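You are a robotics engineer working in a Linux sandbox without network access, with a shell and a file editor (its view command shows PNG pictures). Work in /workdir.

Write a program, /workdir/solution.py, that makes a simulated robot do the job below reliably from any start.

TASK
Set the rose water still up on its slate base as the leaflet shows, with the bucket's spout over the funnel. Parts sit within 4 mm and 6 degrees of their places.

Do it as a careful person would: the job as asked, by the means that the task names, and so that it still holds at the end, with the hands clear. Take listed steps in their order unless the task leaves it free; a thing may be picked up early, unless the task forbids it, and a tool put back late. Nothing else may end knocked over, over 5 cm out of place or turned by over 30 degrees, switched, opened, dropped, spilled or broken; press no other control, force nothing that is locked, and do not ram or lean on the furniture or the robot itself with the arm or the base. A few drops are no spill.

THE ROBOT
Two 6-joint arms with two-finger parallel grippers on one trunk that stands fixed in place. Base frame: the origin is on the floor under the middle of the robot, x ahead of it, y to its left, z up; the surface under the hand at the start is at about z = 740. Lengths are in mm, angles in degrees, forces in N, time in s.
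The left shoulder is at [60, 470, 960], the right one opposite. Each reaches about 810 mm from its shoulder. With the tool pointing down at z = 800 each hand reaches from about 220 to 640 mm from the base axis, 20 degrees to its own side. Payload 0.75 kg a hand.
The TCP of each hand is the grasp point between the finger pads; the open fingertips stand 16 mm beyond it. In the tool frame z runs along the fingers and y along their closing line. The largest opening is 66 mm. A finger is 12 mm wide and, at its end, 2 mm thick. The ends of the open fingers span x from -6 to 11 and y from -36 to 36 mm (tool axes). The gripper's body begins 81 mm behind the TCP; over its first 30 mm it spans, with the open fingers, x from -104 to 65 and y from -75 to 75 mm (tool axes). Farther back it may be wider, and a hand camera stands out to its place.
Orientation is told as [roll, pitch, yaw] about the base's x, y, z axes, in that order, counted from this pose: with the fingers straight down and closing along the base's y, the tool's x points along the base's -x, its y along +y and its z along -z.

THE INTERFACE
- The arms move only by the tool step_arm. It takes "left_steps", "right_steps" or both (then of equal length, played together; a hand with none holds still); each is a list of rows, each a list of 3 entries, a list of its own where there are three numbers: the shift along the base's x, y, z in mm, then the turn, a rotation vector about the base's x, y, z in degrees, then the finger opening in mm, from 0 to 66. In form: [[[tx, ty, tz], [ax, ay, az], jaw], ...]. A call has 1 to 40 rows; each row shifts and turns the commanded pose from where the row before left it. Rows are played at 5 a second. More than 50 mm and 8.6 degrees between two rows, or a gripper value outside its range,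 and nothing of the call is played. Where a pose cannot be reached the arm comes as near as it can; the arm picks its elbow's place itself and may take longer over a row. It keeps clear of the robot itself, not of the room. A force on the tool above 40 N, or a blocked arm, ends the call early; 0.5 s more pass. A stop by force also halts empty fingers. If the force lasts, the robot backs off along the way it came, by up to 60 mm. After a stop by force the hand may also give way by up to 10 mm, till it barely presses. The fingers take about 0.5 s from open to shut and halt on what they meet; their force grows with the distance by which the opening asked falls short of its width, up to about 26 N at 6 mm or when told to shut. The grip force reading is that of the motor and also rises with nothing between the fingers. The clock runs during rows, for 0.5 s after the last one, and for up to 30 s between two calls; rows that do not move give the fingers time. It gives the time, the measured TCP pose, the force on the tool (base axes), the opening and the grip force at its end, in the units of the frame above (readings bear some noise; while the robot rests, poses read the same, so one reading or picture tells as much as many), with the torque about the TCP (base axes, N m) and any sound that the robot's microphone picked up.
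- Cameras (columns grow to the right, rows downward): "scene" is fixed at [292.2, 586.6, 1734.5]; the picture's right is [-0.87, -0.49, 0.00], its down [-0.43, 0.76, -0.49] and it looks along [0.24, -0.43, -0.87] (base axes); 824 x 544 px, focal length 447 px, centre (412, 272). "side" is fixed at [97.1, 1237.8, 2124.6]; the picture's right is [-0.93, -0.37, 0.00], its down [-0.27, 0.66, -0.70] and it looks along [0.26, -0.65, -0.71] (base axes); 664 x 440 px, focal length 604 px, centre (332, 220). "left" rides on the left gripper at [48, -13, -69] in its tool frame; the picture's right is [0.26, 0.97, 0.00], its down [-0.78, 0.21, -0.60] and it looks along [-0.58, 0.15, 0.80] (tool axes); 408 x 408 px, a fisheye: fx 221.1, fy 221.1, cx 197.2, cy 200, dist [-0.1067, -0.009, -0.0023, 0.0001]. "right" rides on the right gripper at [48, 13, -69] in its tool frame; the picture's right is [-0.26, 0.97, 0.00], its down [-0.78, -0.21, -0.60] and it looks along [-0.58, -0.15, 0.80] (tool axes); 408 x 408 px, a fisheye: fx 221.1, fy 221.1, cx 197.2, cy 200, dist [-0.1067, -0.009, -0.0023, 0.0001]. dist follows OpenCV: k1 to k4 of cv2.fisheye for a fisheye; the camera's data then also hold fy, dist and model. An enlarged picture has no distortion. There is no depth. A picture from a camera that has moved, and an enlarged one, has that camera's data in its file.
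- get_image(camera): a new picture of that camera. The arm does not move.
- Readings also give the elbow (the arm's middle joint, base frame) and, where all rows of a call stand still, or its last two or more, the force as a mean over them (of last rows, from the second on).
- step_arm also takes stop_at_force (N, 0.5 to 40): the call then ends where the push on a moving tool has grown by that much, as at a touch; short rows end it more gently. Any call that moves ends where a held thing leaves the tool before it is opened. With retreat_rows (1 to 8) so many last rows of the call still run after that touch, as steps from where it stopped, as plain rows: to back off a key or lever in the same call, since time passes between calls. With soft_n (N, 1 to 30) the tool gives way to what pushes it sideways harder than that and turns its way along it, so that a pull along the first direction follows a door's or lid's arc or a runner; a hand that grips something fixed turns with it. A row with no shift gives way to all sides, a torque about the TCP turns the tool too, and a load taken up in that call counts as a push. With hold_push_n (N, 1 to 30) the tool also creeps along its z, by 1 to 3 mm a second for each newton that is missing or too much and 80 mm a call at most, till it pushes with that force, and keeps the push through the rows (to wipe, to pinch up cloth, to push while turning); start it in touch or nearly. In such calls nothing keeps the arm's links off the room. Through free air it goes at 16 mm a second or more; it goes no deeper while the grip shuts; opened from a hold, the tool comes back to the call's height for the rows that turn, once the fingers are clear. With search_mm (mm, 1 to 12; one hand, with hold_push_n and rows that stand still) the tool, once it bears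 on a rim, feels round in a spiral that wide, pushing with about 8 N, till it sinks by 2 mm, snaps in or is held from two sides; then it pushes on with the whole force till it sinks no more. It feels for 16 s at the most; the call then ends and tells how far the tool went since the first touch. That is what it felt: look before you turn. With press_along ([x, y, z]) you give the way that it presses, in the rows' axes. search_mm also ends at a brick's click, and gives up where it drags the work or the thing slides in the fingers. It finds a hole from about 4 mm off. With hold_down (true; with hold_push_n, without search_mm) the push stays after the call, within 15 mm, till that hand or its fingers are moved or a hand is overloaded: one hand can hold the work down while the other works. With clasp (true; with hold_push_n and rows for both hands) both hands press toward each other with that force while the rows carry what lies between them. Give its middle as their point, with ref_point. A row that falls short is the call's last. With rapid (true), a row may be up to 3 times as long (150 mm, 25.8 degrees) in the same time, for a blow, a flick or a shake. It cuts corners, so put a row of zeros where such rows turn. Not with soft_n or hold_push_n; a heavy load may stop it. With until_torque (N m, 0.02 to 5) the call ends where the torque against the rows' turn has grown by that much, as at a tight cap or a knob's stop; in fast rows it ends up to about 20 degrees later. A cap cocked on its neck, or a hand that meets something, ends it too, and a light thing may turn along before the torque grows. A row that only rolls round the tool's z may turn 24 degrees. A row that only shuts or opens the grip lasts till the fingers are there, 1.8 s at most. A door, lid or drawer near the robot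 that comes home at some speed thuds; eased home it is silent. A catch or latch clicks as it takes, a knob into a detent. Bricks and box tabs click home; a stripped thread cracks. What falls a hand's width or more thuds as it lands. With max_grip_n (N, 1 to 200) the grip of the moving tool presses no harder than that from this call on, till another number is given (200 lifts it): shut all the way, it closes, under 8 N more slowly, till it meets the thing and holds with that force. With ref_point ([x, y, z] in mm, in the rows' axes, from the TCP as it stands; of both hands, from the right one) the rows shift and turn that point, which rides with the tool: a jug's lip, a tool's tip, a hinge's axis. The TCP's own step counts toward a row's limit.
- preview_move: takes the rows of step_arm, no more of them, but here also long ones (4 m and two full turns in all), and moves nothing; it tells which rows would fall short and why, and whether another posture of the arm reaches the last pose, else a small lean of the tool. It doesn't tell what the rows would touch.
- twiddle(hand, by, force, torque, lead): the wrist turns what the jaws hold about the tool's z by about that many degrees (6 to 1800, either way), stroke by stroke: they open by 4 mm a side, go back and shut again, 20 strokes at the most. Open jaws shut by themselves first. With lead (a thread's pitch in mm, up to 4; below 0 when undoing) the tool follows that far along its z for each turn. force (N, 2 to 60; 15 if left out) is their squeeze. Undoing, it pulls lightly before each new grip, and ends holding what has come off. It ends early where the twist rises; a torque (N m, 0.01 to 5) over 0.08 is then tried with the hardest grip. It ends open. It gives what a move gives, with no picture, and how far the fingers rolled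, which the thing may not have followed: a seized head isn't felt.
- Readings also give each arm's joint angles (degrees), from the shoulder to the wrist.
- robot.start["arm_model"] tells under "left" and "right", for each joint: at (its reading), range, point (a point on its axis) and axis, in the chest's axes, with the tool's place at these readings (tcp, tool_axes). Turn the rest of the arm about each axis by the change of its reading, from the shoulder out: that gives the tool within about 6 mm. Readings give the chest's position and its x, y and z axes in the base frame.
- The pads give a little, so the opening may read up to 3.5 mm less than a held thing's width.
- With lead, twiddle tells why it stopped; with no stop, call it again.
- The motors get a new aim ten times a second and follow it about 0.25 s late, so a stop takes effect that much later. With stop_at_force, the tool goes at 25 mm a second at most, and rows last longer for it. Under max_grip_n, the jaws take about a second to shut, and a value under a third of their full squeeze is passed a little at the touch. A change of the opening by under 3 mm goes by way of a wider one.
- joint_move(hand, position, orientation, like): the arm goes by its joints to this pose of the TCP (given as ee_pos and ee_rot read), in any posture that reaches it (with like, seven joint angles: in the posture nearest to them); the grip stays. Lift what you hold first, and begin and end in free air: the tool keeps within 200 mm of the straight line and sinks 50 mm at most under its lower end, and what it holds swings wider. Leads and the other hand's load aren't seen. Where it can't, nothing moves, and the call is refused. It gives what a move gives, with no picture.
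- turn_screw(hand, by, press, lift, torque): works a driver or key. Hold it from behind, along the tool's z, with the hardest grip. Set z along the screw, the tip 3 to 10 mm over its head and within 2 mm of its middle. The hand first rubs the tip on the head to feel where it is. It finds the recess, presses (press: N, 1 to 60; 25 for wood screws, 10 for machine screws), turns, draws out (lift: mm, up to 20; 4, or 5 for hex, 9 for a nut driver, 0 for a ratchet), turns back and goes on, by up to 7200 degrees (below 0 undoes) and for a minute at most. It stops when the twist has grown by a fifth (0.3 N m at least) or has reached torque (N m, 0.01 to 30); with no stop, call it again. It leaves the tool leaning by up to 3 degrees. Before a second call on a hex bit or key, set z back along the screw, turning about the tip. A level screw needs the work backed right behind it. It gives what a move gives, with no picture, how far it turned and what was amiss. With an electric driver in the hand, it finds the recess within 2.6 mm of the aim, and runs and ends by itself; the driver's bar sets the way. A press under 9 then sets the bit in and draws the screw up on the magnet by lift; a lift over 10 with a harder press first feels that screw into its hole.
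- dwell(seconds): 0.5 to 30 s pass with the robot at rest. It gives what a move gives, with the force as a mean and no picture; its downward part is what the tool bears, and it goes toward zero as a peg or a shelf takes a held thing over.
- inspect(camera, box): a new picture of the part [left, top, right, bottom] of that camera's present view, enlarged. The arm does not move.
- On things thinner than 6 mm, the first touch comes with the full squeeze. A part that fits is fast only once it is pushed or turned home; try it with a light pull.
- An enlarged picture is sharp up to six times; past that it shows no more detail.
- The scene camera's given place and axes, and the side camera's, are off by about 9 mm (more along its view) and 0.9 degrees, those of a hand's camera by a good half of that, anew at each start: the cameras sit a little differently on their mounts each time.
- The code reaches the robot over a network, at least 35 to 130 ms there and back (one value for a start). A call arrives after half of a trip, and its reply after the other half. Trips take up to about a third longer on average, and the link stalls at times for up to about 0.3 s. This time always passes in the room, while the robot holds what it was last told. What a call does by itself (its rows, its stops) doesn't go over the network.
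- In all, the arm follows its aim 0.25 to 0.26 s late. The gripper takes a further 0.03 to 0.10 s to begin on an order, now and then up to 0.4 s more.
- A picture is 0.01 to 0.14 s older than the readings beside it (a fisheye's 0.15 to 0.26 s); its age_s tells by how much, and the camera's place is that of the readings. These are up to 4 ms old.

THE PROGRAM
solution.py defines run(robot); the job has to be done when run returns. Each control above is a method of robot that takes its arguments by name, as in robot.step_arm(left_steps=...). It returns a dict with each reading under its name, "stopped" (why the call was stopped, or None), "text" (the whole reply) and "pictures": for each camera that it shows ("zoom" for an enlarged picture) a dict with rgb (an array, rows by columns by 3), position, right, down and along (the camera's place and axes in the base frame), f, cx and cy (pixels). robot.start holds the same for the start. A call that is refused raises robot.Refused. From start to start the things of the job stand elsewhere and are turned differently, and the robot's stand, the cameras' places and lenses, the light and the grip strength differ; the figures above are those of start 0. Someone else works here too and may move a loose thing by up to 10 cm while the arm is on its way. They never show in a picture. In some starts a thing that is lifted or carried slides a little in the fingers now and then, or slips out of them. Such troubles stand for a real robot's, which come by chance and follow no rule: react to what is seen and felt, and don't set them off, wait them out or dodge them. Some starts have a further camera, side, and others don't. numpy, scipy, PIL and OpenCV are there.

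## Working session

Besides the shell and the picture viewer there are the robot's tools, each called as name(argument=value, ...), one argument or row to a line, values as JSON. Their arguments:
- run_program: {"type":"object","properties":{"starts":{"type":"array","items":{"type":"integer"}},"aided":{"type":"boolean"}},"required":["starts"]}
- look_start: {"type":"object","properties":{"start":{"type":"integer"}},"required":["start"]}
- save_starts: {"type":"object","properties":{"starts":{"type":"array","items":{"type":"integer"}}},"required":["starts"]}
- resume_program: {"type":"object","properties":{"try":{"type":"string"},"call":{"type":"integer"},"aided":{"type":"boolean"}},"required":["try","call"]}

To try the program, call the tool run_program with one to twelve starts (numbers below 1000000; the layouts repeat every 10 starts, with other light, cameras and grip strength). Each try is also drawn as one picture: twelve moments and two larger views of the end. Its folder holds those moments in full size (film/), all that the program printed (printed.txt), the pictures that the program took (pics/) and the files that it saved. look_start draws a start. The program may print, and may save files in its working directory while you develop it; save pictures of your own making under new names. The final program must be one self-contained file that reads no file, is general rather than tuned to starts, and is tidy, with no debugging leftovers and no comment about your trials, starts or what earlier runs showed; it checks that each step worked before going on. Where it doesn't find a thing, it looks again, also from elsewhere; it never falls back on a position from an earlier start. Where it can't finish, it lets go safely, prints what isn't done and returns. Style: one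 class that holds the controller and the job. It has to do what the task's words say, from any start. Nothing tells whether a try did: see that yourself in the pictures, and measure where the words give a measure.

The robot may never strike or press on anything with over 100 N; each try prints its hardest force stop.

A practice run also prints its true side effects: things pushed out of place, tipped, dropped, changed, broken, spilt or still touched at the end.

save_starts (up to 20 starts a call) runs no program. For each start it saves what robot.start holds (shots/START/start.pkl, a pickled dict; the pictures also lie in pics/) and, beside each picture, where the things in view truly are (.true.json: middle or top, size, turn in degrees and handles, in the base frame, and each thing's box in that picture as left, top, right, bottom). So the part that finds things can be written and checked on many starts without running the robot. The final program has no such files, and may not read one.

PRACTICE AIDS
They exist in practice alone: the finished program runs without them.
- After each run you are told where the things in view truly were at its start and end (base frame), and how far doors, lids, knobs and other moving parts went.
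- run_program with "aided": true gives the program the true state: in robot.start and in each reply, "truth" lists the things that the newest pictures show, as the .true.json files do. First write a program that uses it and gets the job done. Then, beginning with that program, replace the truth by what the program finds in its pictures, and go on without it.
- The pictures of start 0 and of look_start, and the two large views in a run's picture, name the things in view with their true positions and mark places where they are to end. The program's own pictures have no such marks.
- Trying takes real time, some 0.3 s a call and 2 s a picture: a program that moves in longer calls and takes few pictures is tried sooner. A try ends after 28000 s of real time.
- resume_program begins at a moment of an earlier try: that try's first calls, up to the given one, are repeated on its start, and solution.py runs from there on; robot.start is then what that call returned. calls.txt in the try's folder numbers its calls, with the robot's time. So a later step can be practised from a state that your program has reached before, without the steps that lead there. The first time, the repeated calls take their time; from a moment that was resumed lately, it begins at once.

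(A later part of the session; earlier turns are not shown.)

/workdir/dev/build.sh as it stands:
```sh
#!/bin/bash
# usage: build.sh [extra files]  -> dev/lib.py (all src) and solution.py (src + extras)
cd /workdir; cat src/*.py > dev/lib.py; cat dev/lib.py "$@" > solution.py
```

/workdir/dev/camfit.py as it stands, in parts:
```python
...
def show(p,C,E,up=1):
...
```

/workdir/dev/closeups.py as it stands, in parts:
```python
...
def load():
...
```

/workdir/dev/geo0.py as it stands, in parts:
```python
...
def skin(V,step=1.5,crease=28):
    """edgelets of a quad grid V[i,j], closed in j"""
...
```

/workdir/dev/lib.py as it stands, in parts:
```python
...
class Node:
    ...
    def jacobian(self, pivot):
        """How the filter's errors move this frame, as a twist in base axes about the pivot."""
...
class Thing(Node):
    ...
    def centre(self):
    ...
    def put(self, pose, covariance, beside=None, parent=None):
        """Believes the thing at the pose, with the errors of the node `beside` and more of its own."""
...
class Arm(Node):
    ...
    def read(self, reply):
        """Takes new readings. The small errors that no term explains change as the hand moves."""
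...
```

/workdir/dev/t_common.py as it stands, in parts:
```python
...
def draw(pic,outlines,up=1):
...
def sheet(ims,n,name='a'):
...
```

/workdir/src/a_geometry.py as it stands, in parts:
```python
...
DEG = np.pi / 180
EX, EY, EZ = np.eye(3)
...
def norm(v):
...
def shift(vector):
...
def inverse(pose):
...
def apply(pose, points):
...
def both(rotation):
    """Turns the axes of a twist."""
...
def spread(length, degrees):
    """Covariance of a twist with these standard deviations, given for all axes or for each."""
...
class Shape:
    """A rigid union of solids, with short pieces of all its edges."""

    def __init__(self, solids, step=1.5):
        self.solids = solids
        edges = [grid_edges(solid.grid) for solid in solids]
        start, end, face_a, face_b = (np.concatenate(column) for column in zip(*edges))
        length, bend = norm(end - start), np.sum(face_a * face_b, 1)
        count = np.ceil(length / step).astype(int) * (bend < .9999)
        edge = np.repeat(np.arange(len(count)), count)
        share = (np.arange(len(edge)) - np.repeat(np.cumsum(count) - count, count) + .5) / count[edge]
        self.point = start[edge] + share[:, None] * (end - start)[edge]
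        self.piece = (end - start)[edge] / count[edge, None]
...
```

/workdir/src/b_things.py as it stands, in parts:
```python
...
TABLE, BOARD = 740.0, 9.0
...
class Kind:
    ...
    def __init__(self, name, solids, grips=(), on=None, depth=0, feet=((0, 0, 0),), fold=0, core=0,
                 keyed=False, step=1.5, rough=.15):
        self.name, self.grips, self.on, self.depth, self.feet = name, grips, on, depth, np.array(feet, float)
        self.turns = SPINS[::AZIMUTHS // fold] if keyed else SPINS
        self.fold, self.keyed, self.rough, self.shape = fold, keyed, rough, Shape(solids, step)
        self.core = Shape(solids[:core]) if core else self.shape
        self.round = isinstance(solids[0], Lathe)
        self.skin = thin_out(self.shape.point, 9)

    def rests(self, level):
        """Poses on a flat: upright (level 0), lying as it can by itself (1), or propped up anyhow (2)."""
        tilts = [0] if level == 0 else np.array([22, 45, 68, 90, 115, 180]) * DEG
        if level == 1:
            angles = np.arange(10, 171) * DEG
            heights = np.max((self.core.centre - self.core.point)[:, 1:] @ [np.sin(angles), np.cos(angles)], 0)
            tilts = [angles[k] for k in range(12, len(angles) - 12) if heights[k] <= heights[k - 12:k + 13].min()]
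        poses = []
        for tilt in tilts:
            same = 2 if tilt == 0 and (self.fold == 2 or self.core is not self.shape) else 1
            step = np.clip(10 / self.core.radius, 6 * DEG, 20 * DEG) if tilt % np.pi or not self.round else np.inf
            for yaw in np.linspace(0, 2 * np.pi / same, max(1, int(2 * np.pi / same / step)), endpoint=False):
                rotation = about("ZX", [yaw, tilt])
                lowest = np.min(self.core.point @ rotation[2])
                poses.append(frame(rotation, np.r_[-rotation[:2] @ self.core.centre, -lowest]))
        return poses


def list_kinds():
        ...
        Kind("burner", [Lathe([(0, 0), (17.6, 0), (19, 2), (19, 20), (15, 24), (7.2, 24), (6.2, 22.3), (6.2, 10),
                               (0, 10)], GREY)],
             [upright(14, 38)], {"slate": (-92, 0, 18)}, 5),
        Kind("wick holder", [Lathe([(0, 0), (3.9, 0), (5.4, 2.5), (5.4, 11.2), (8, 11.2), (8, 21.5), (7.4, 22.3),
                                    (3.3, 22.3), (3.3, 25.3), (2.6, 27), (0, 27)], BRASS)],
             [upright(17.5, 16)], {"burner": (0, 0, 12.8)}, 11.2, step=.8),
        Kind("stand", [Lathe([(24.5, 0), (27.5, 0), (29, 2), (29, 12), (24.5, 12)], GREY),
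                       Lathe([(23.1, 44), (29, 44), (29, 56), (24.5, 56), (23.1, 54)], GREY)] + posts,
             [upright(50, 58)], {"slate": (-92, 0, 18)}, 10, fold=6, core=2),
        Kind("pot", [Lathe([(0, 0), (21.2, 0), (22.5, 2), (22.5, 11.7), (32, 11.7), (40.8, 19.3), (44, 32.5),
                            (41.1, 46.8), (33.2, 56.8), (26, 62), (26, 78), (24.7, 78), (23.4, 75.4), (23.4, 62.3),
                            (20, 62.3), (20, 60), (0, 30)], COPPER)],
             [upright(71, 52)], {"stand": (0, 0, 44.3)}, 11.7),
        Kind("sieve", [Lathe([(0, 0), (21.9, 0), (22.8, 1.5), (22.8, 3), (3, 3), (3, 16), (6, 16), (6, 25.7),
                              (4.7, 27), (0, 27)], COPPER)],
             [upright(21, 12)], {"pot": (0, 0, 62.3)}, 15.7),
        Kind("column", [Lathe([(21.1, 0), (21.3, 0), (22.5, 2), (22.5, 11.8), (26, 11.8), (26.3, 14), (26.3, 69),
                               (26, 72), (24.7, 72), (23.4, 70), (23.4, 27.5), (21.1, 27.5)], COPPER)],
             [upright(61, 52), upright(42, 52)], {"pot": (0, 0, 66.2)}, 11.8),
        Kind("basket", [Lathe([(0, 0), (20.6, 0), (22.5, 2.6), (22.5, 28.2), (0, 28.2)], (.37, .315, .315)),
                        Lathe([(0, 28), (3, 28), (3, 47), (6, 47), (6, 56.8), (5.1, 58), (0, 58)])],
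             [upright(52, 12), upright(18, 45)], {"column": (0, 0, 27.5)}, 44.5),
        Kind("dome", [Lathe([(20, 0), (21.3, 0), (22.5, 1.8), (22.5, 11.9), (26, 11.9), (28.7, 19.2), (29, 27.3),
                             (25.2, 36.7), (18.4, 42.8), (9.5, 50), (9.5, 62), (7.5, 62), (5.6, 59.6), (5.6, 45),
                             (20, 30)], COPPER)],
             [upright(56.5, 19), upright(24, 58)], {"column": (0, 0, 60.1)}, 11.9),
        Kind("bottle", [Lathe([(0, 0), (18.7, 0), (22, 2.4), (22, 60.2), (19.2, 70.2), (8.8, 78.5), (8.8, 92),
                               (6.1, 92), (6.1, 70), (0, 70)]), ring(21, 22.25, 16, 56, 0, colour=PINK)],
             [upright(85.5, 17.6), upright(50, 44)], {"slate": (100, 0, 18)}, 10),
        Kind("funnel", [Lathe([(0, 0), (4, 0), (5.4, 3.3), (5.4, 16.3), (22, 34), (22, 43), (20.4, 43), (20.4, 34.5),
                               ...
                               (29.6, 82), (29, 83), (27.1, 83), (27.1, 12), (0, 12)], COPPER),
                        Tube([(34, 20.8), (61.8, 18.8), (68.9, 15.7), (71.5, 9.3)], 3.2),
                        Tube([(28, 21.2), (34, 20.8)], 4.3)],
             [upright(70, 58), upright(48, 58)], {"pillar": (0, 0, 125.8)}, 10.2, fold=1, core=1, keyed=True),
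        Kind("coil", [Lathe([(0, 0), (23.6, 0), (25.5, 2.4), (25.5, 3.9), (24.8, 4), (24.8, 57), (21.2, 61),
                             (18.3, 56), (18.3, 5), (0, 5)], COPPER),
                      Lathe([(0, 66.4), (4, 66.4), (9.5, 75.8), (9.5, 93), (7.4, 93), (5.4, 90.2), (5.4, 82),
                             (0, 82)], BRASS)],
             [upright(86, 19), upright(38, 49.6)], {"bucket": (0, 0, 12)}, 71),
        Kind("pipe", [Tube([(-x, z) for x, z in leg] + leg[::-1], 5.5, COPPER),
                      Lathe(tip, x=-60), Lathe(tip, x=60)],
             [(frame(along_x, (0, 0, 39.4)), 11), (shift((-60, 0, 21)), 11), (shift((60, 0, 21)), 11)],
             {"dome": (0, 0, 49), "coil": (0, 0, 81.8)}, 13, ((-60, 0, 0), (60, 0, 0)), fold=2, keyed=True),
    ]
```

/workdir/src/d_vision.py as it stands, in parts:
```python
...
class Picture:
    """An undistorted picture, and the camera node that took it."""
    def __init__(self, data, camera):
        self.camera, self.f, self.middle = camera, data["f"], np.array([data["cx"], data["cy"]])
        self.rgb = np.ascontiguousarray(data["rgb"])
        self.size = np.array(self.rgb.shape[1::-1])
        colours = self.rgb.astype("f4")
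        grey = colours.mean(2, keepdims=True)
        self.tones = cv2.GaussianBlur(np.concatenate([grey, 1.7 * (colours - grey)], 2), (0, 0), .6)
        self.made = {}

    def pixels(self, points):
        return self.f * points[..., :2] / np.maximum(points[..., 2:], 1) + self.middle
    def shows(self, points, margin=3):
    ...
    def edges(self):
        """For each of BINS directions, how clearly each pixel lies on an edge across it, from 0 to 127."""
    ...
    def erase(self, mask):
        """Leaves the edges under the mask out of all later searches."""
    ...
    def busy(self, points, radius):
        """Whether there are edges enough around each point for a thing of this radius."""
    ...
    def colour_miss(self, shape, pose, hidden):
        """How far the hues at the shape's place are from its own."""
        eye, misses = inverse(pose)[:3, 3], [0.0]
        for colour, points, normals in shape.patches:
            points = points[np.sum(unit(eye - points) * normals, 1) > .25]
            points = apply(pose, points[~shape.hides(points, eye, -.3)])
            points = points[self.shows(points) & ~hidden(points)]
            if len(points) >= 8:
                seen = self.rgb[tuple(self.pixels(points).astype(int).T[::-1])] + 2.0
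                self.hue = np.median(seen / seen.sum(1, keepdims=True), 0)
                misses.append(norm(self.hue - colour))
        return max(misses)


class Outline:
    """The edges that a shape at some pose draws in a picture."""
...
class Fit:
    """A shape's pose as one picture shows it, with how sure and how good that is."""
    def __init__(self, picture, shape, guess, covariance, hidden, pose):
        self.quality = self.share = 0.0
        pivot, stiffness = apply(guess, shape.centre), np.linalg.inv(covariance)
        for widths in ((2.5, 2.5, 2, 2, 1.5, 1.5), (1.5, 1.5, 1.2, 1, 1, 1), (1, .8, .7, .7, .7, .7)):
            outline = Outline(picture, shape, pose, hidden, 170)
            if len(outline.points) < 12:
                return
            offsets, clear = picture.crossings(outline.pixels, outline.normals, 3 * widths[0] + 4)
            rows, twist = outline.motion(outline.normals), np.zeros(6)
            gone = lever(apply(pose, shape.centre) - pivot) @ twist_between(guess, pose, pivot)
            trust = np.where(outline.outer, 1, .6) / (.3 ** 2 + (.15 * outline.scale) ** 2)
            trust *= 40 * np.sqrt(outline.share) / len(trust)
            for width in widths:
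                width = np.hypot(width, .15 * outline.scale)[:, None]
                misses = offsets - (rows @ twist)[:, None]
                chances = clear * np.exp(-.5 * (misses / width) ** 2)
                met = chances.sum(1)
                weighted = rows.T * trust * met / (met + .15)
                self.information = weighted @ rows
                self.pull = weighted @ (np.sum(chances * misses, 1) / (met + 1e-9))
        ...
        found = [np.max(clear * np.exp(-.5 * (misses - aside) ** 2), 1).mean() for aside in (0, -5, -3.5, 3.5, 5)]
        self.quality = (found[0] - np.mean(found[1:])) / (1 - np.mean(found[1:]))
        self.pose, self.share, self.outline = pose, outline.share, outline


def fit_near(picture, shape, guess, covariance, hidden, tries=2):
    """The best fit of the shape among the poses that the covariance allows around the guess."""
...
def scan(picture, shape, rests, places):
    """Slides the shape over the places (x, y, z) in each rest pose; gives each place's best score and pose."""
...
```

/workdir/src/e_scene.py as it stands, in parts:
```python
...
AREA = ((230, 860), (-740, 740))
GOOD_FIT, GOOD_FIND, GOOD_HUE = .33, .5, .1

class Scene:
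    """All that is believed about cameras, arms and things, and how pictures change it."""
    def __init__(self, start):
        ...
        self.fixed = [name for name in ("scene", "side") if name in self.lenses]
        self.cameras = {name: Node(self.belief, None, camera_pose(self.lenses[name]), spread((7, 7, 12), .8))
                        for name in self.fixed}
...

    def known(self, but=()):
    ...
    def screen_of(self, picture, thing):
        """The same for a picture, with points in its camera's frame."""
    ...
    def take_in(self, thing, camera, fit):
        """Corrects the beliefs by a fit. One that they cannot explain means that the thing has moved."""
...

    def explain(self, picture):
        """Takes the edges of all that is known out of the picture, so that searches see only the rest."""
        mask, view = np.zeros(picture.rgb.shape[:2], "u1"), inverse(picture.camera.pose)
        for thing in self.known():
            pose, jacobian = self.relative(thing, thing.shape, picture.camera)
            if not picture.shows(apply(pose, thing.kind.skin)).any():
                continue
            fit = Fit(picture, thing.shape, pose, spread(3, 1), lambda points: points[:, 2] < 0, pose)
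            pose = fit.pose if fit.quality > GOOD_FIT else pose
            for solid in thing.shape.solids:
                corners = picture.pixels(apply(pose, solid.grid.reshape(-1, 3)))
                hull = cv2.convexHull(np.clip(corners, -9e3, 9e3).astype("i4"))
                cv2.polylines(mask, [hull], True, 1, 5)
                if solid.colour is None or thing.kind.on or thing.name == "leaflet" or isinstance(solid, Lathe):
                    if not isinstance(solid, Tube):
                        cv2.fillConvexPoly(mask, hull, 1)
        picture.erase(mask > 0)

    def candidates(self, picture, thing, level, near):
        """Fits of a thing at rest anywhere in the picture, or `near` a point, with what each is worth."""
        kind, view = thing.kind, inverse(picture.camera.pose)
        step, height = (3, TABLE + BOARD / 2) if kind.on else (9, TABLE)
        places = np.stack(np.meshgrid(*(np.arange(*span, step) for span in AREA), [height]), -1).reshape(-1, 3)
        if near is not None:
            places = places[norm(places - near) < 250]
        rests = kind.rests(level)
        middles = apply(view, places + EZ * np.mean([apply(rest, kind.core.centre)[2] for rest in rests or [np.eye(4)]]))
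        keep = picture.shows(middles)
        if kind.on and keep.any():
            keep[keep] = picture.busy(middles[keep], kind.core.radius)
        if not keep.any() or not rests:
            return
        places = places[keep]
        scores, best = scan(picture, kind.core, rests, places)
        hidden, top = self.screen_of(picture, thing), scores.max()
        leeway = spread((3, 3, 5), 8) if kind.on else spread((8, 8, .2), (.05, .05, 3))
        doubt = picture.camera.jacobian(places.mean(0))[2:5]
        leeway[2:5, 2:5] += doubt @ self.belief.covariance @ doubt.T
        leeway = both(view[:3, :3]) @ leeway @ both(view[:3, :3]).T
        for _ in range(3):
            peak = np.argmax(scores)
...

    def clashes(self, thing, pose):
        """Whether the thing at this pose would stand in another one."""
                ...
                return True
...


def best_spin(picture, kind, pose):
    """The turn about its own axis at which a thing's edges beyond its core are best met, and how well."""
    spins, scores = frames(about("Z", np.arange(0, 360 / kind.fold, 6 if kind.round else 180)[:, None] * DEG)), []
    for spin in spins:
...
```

View /workdir/view/a.png

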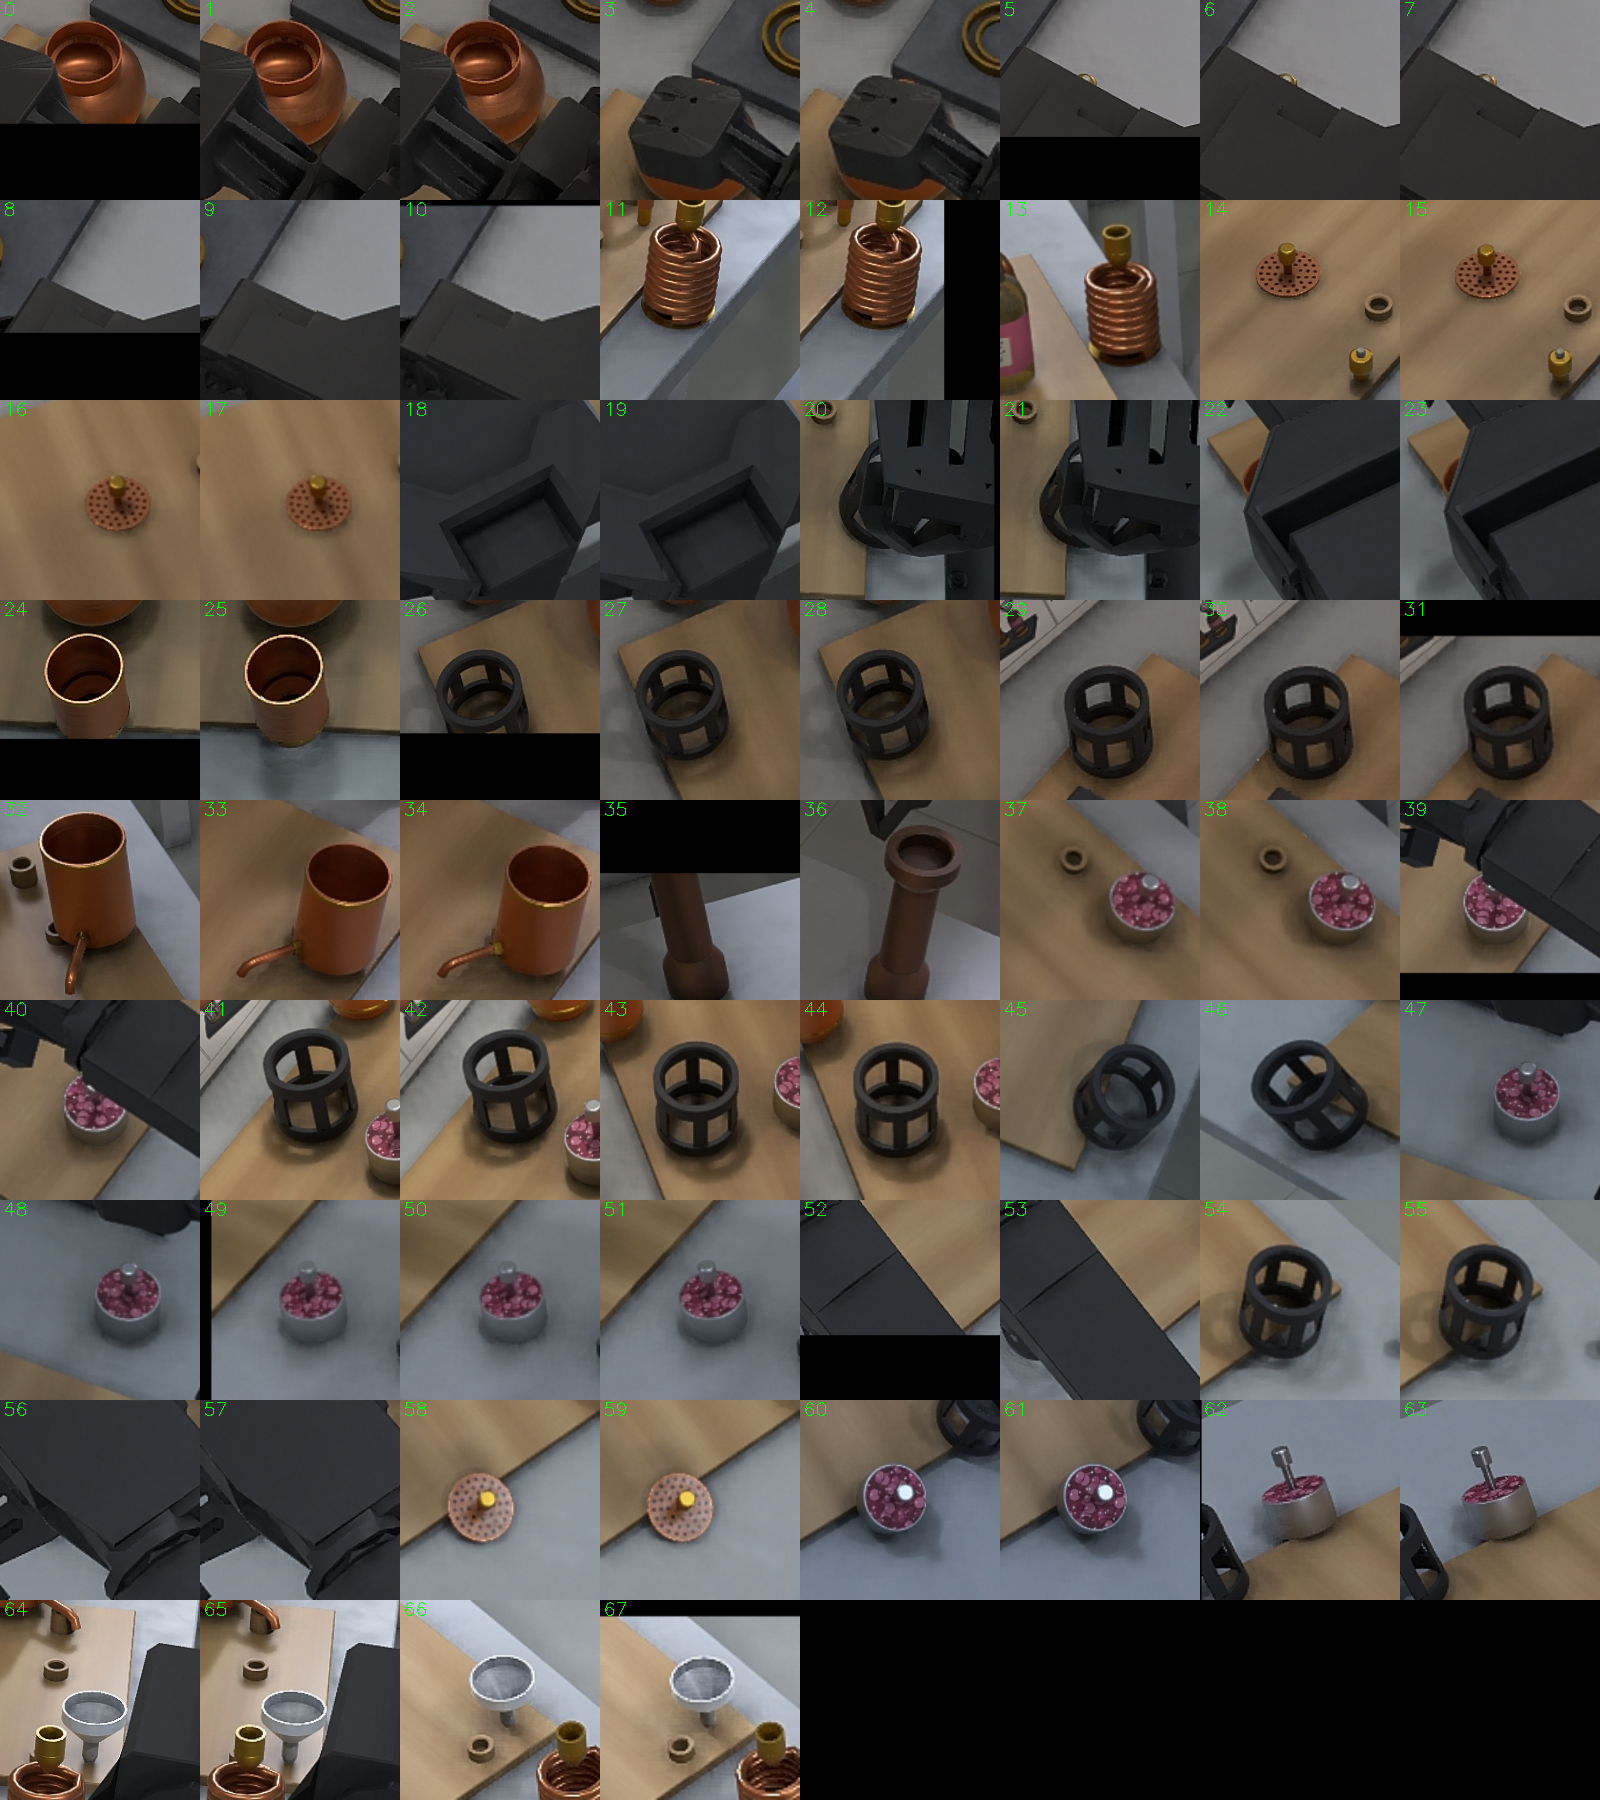

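```bash
cd /workdir; python - <<'E'
p='/workdir/src/b_things.py';s=open(p).read()
s=s.replace('''            same = 2 if tilt == 0 and (self.fold == 2 or self.core is not self.shape) else 1
            step = np.clip(10 / self.core.radius, 6 * DEG, 20 * DEG) if tilt % np.pi or not self.round else np.inf
            for yaw in np.linspace(0, 2 * np.pi / same, max(1, int(2 * np.pi / same / step)), endpoint=False):''','''            span = 2 * np.pi / (1 if tilt % np.pi else self.core_fold or np.inf)
            step = np.clip(10 / self.core.radius, 6 * DEG, 20 * DEG)
            for yaw in np.linspace(0, span, max(1, round(span / step)), endpoint=False):''')
s=s.replace("        self.round = isinstance(solids[0], Lathe)\n","        self.core_fold = fold if not core else 0 if isinstance(solids[0], Lathe) else 2\n")
s=s.replace("10, fold=6, core=2)","10, fold=6, clarity=.8)")
s=s.replace("keyed=False, step=1.5, rough=.15):","keyed=False, step=1.5, rough=.15, clarity=1.0):")
s=s.replace("Shape(solids, step)\n        self.core = Shape(solids[:core]) if","Shape(solids, step, clarity)\n        self.core = Shape(solids[:core], step) if")
s=s.replace("(0, 0, 27.5)}, 44.5)","(0, 0, 27.5)}, 44.5, clarity=.8)").replace("(0, 0, 12)}, 71)","(0, 0, 12)}, 71, clarity=.85)")
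open(p,'w').write(s)
p='/workdir/src/a_geometry.py';s=open(p).read()
s=s.replace('''    """A rigid union of solids, with short pieces of all its edges."""

    def __init__(self, solids, step=1.5):
        self.solids = solids''','''    """A rigid union of solids, with short pieces of all its edges; `clarity` is how well those show."""

    def __init__(self, solids, step=1.5, clarity=1.0):
        self.solids, self.clarity = solids, clarity''')
open(p,'w').write(s)
p='/workdir/src/d_vision.py';s=open(p).read()
s=s.replace("/ (1 - np.mean(found[1:]))","/ (1 - np.mean(found[1:])) / shape.clarity")
s=s.replace('''                self.hue = np.median(seen / seen.sum(1, keepdims=True), 0)
                misses.append(norm(self.hue - colour))''','''                hue, own = np.median(seen / seen.sum(1, keepdims=True), 0) - 1 / 3, colour - 1 / 3
                misses.append(norm(hue - own * np.clip(hue @ own / (own @ own), .75, 1.45)))''')
open(p,'w').write(s)
p='/workdir/src/e_scene.py';s=open(p).read()
s=s.replace("spread((7, 7, 12), .8)","spread((8, 8, 14), 1)").replace("GOOD_HUE = .33, .5, .1","GOOD_HUE = .33, .5, .085")
s=s.replace("6 if kind.round else 180","180 if kind.core_fold else 6")
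a=s.index("    def explain");b=s.index("    def clashes")
s=s[:a]+'''    def explain(self, picture):
        """Takes the edges of all that is known out of the picture, so that searches see only the rest."""
        mask = np.zeros(picture.rgb.shape[:2], "u1")
        for thing in set(self.known()) - picture.explained:
            pose = inverse(picture.camera.pose) @ thing.pose
            picture.explained.add(thing)
            if picture.shows(apply(pose, thing.kind.skin)).any():
                fit = Fit(picture, thing.shape, pose, spread(3, 1), lambda points: points[:, 2] < 0, pose)
                for solid in thing.shape.solids:
                    corners = picture.pixels(apply(fit.pose if fit.quality > GOOD_FIT else pose, solid.grid))
                    hull = cv2.convexHull(np.clip(corners, -9e3, 9e3).reshape(-1, 2).astype("i4"))
                    cv2.polylines(mask, [hull], True, 1, 5)
                    if solid.reach < 100 and not isinstance(solid, Tube) or solid.grid[..., 2].max() > 50 < solid.reach / 2:
                        cv2.fillConvexPoly(mask, hull, 1)
        if mask.any():
            picture.erase(mask > 0)

    def candidates(self, picture, thing, level):
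        """Fits of a thing at rest anywhere in the picture, with what each is worth."""
        kind, view = thing.kind, inverse(picture.camera.pose)
        step, height = (3, TABLE + BOARD / 2) if kind.on else (9, TABLE)
        places = np.stack(np.meshgrid(*(np.arange(*span, step) for span in AREA), [height]), -1).reshape(-1, 3)
        rests = kind.rests(level)
        middles = apply(view, places + EZ * np.mean([apply(rest, kind.core.centre)[2] for rest in rests or [np.eye(4)]]))
        keep = picture.shows(middles)
        if kind.on and keep.any():
            keep[keep] = picture.busy(middles[keep], kind.core.radius)
        if not keep.any() or not rests:
            return
        places = places[keep]
        scores, best = scan(picture, kind.core, rests, places)
        hidden, top = self.screen_of(picture, thing), scores.max()
        leeway = spread((3, 3, 5), 8) if kind.on else spread((8, 8, .2), (.05, .05, 3))
        doubt = picture.camera.jacobian(places.mean(0))[2:5]
        leeway[2:5, 2:5] += doubt @ self.belief.covariance @ doubt.T
        leeway = both(view[:3, :3]) @ leeway @ both(view[:3, :3]).T
        for _ in range(3):
            peak = np.argmax(scores)
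            if scores[peak] < max(.14, .65 * top):
                return
            self.peak = scores[peak]
            scores[norm(places - places[peak]) < .4 * kind.core.radius] = -1
            rest, detail = shift(places[peak]) @ rests[best[peak]], 0
            if hidden(apply(view @ rest, kind.skin[::4])).mean() > .6:
                continue
            fit = fit_near(picture, kind.core, view @ rest, leeway, hidden, 1)
            if fit.quality > GOOD_FIT and fit.share > .45:
                if kind.core is not kind.shape:
                    detail, spin = best_spin(picture, kind, fit.pose)
                    rest, fit.pose = rest @ spin, fit.pose @ spin
                fit.peak = self.peak
                fit.miss = miss = picture.colour_miss(kind.shape, fit.pose, hidden)
                if miss < GOOD_HUE:
                    worth = (fit.quality - .2 - miss + 2 * detail) * np.sqrt(fit.share * min(kind.shape.radius, 50))
                    yield worth, thing, picture, rest, fit

    def discover(self, pictures, things, level, bar):
        """Finds things in the pictures and gives each in turn; the clearest come first and keep others off."""
        for picture in pictures:
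            self.explain(picture)
        found = [one for picture in pictures for thing in things for one in self.candidates(picture, thing, level)]
        for _, thing, picture, rest, fit in sorted(found, key=lambda one: -one[0]):
            if thing.known or fit.quality < bar:
                continue
            pose = picture.camera.pose @ fit.pose
            if self.clashes(thing, pose) or any(norm(pose[:3, 3] - place) < 12 for place in thing.refuted):
                continue
            again = Fit(picture, thing.shape, fit.pose, spread(2, 2), self.screen_of(picture, thing), fit.pose)
            if again.quality < .8 * bar or again.share < .4:
                continue
            if thing.kind.on:
                lowest = apply(pose, thing.kind.skin)[:, 2].min()
                thing.put(shift(EZ * (TABLE + BOARD / 2 - lowest)) @ pose, spread((40, 40, 6), 15))
            else:
                thing.put(rest, spread((60, 60, .2), (.04, .04, 20)))
            thing.fit = fit
            self.take_in(thing, picture.camera, again)
            yield thing

'''+s[b:]
open(p,'w').write(s)
p='/workdir/src/d_vision.py';s=open(p).read()
s=s.replace("        self.made = {}\n\n    def pixels","        self.made, self.explained = {}, set()\n\n    def pixels")
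open(p,'w').write(s)
E
cd dev; export OMP_NUM_THREADS=1 OPENBLAS_NUM_THREADS=1; ./build.sh; cat > t_furn.py <<'E'
from t_common import *
ims=[]
for s in map(int,sys.argv[1:]):
    st=pickle.load(open(f'../shots/{s}/start.pkl','rb'));sc=Scene(st);t0=time.time()
    P=[Picture(st['pictures'][c],sc.cameras[c]) for c in sc.fixed][:1]
    F=[t for t in sc.things.values() if not t.kind.on]
    L=[(round(float(f.peak),2),round(float(f.quality),2),round(float(f.share),2),r[:2,3].astype(int).tolist()) for w,_,_,r,f in sc.candidates(P[0],sc.things['leaflet'],0)]
    got=[(t.name,round(float(t.fit.quality),2),t.centre[:2].astype(int).tolist()) for t in sc.discover(P,F,0,.33)]
    print(s,'%.0fs'%(time.time()-t0),got,L,flush=True)
    im=draw(P[0],[(Outline(P[0],t.shape,inverse(P[0].camera.pose)@t.pose,None,400),(0,255,0)) for t in sc.known()]);ims.append(im)
sheet(ims,2)
E
python t_furn.py 0 1 2 3 4 5
```

```text
0 5s [('cooler board', 0.71, [483, -324]), ('boiler board', 0.73, [464, 302]), ('slate', 0.68, [503, -15]), ('leaflet', 0.58, [809, 277])] [(0.44, 0.58, 1.0, [724, 314])]
1 4s [('boiler board', 0.89, [489, 238]), ('cooler board', 0.82, [491, -393]), ('slate', 0.74, [654, -120]), ('leaflet', 0.57, [814, 245])] [(0.4, 0.57, 1.0, [713, 259])]
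2 4s [('boiler board', 0.79, [446, 287])] []
3 5s [('cooler board', 0.79, [478, -434]), ('boiler board', 0.78, [499, 207]), ('slate', 0.76, [509, -121]), ('leaflet', 0.56, [242, -339])] [(0.39, 0.35, 0.79, [164, -154]), (0.38, 0.43, 0.93, [164, 259]), (0.36, 0.56, 0.71, [155, -326])]
4 5s [('boiler board', 0.7, [497, 252]), ('cooler board', 0.7, [502, -381]), ('slate', 0.73, [522, -63]), ('leaflet', 0.59, [826, 218])] [(0.35, 0.59, 1.0, [759, 186])]
5 5s [('boiler board', 0.8, [453, 196]), ('slate', 0.74, [463, -113]), ('cooler board', 0.54, [451, -441]), ('leaflet', 0.61, [768, 179])] [(0.45, 0.61, 1.0, [660, 205])]
```

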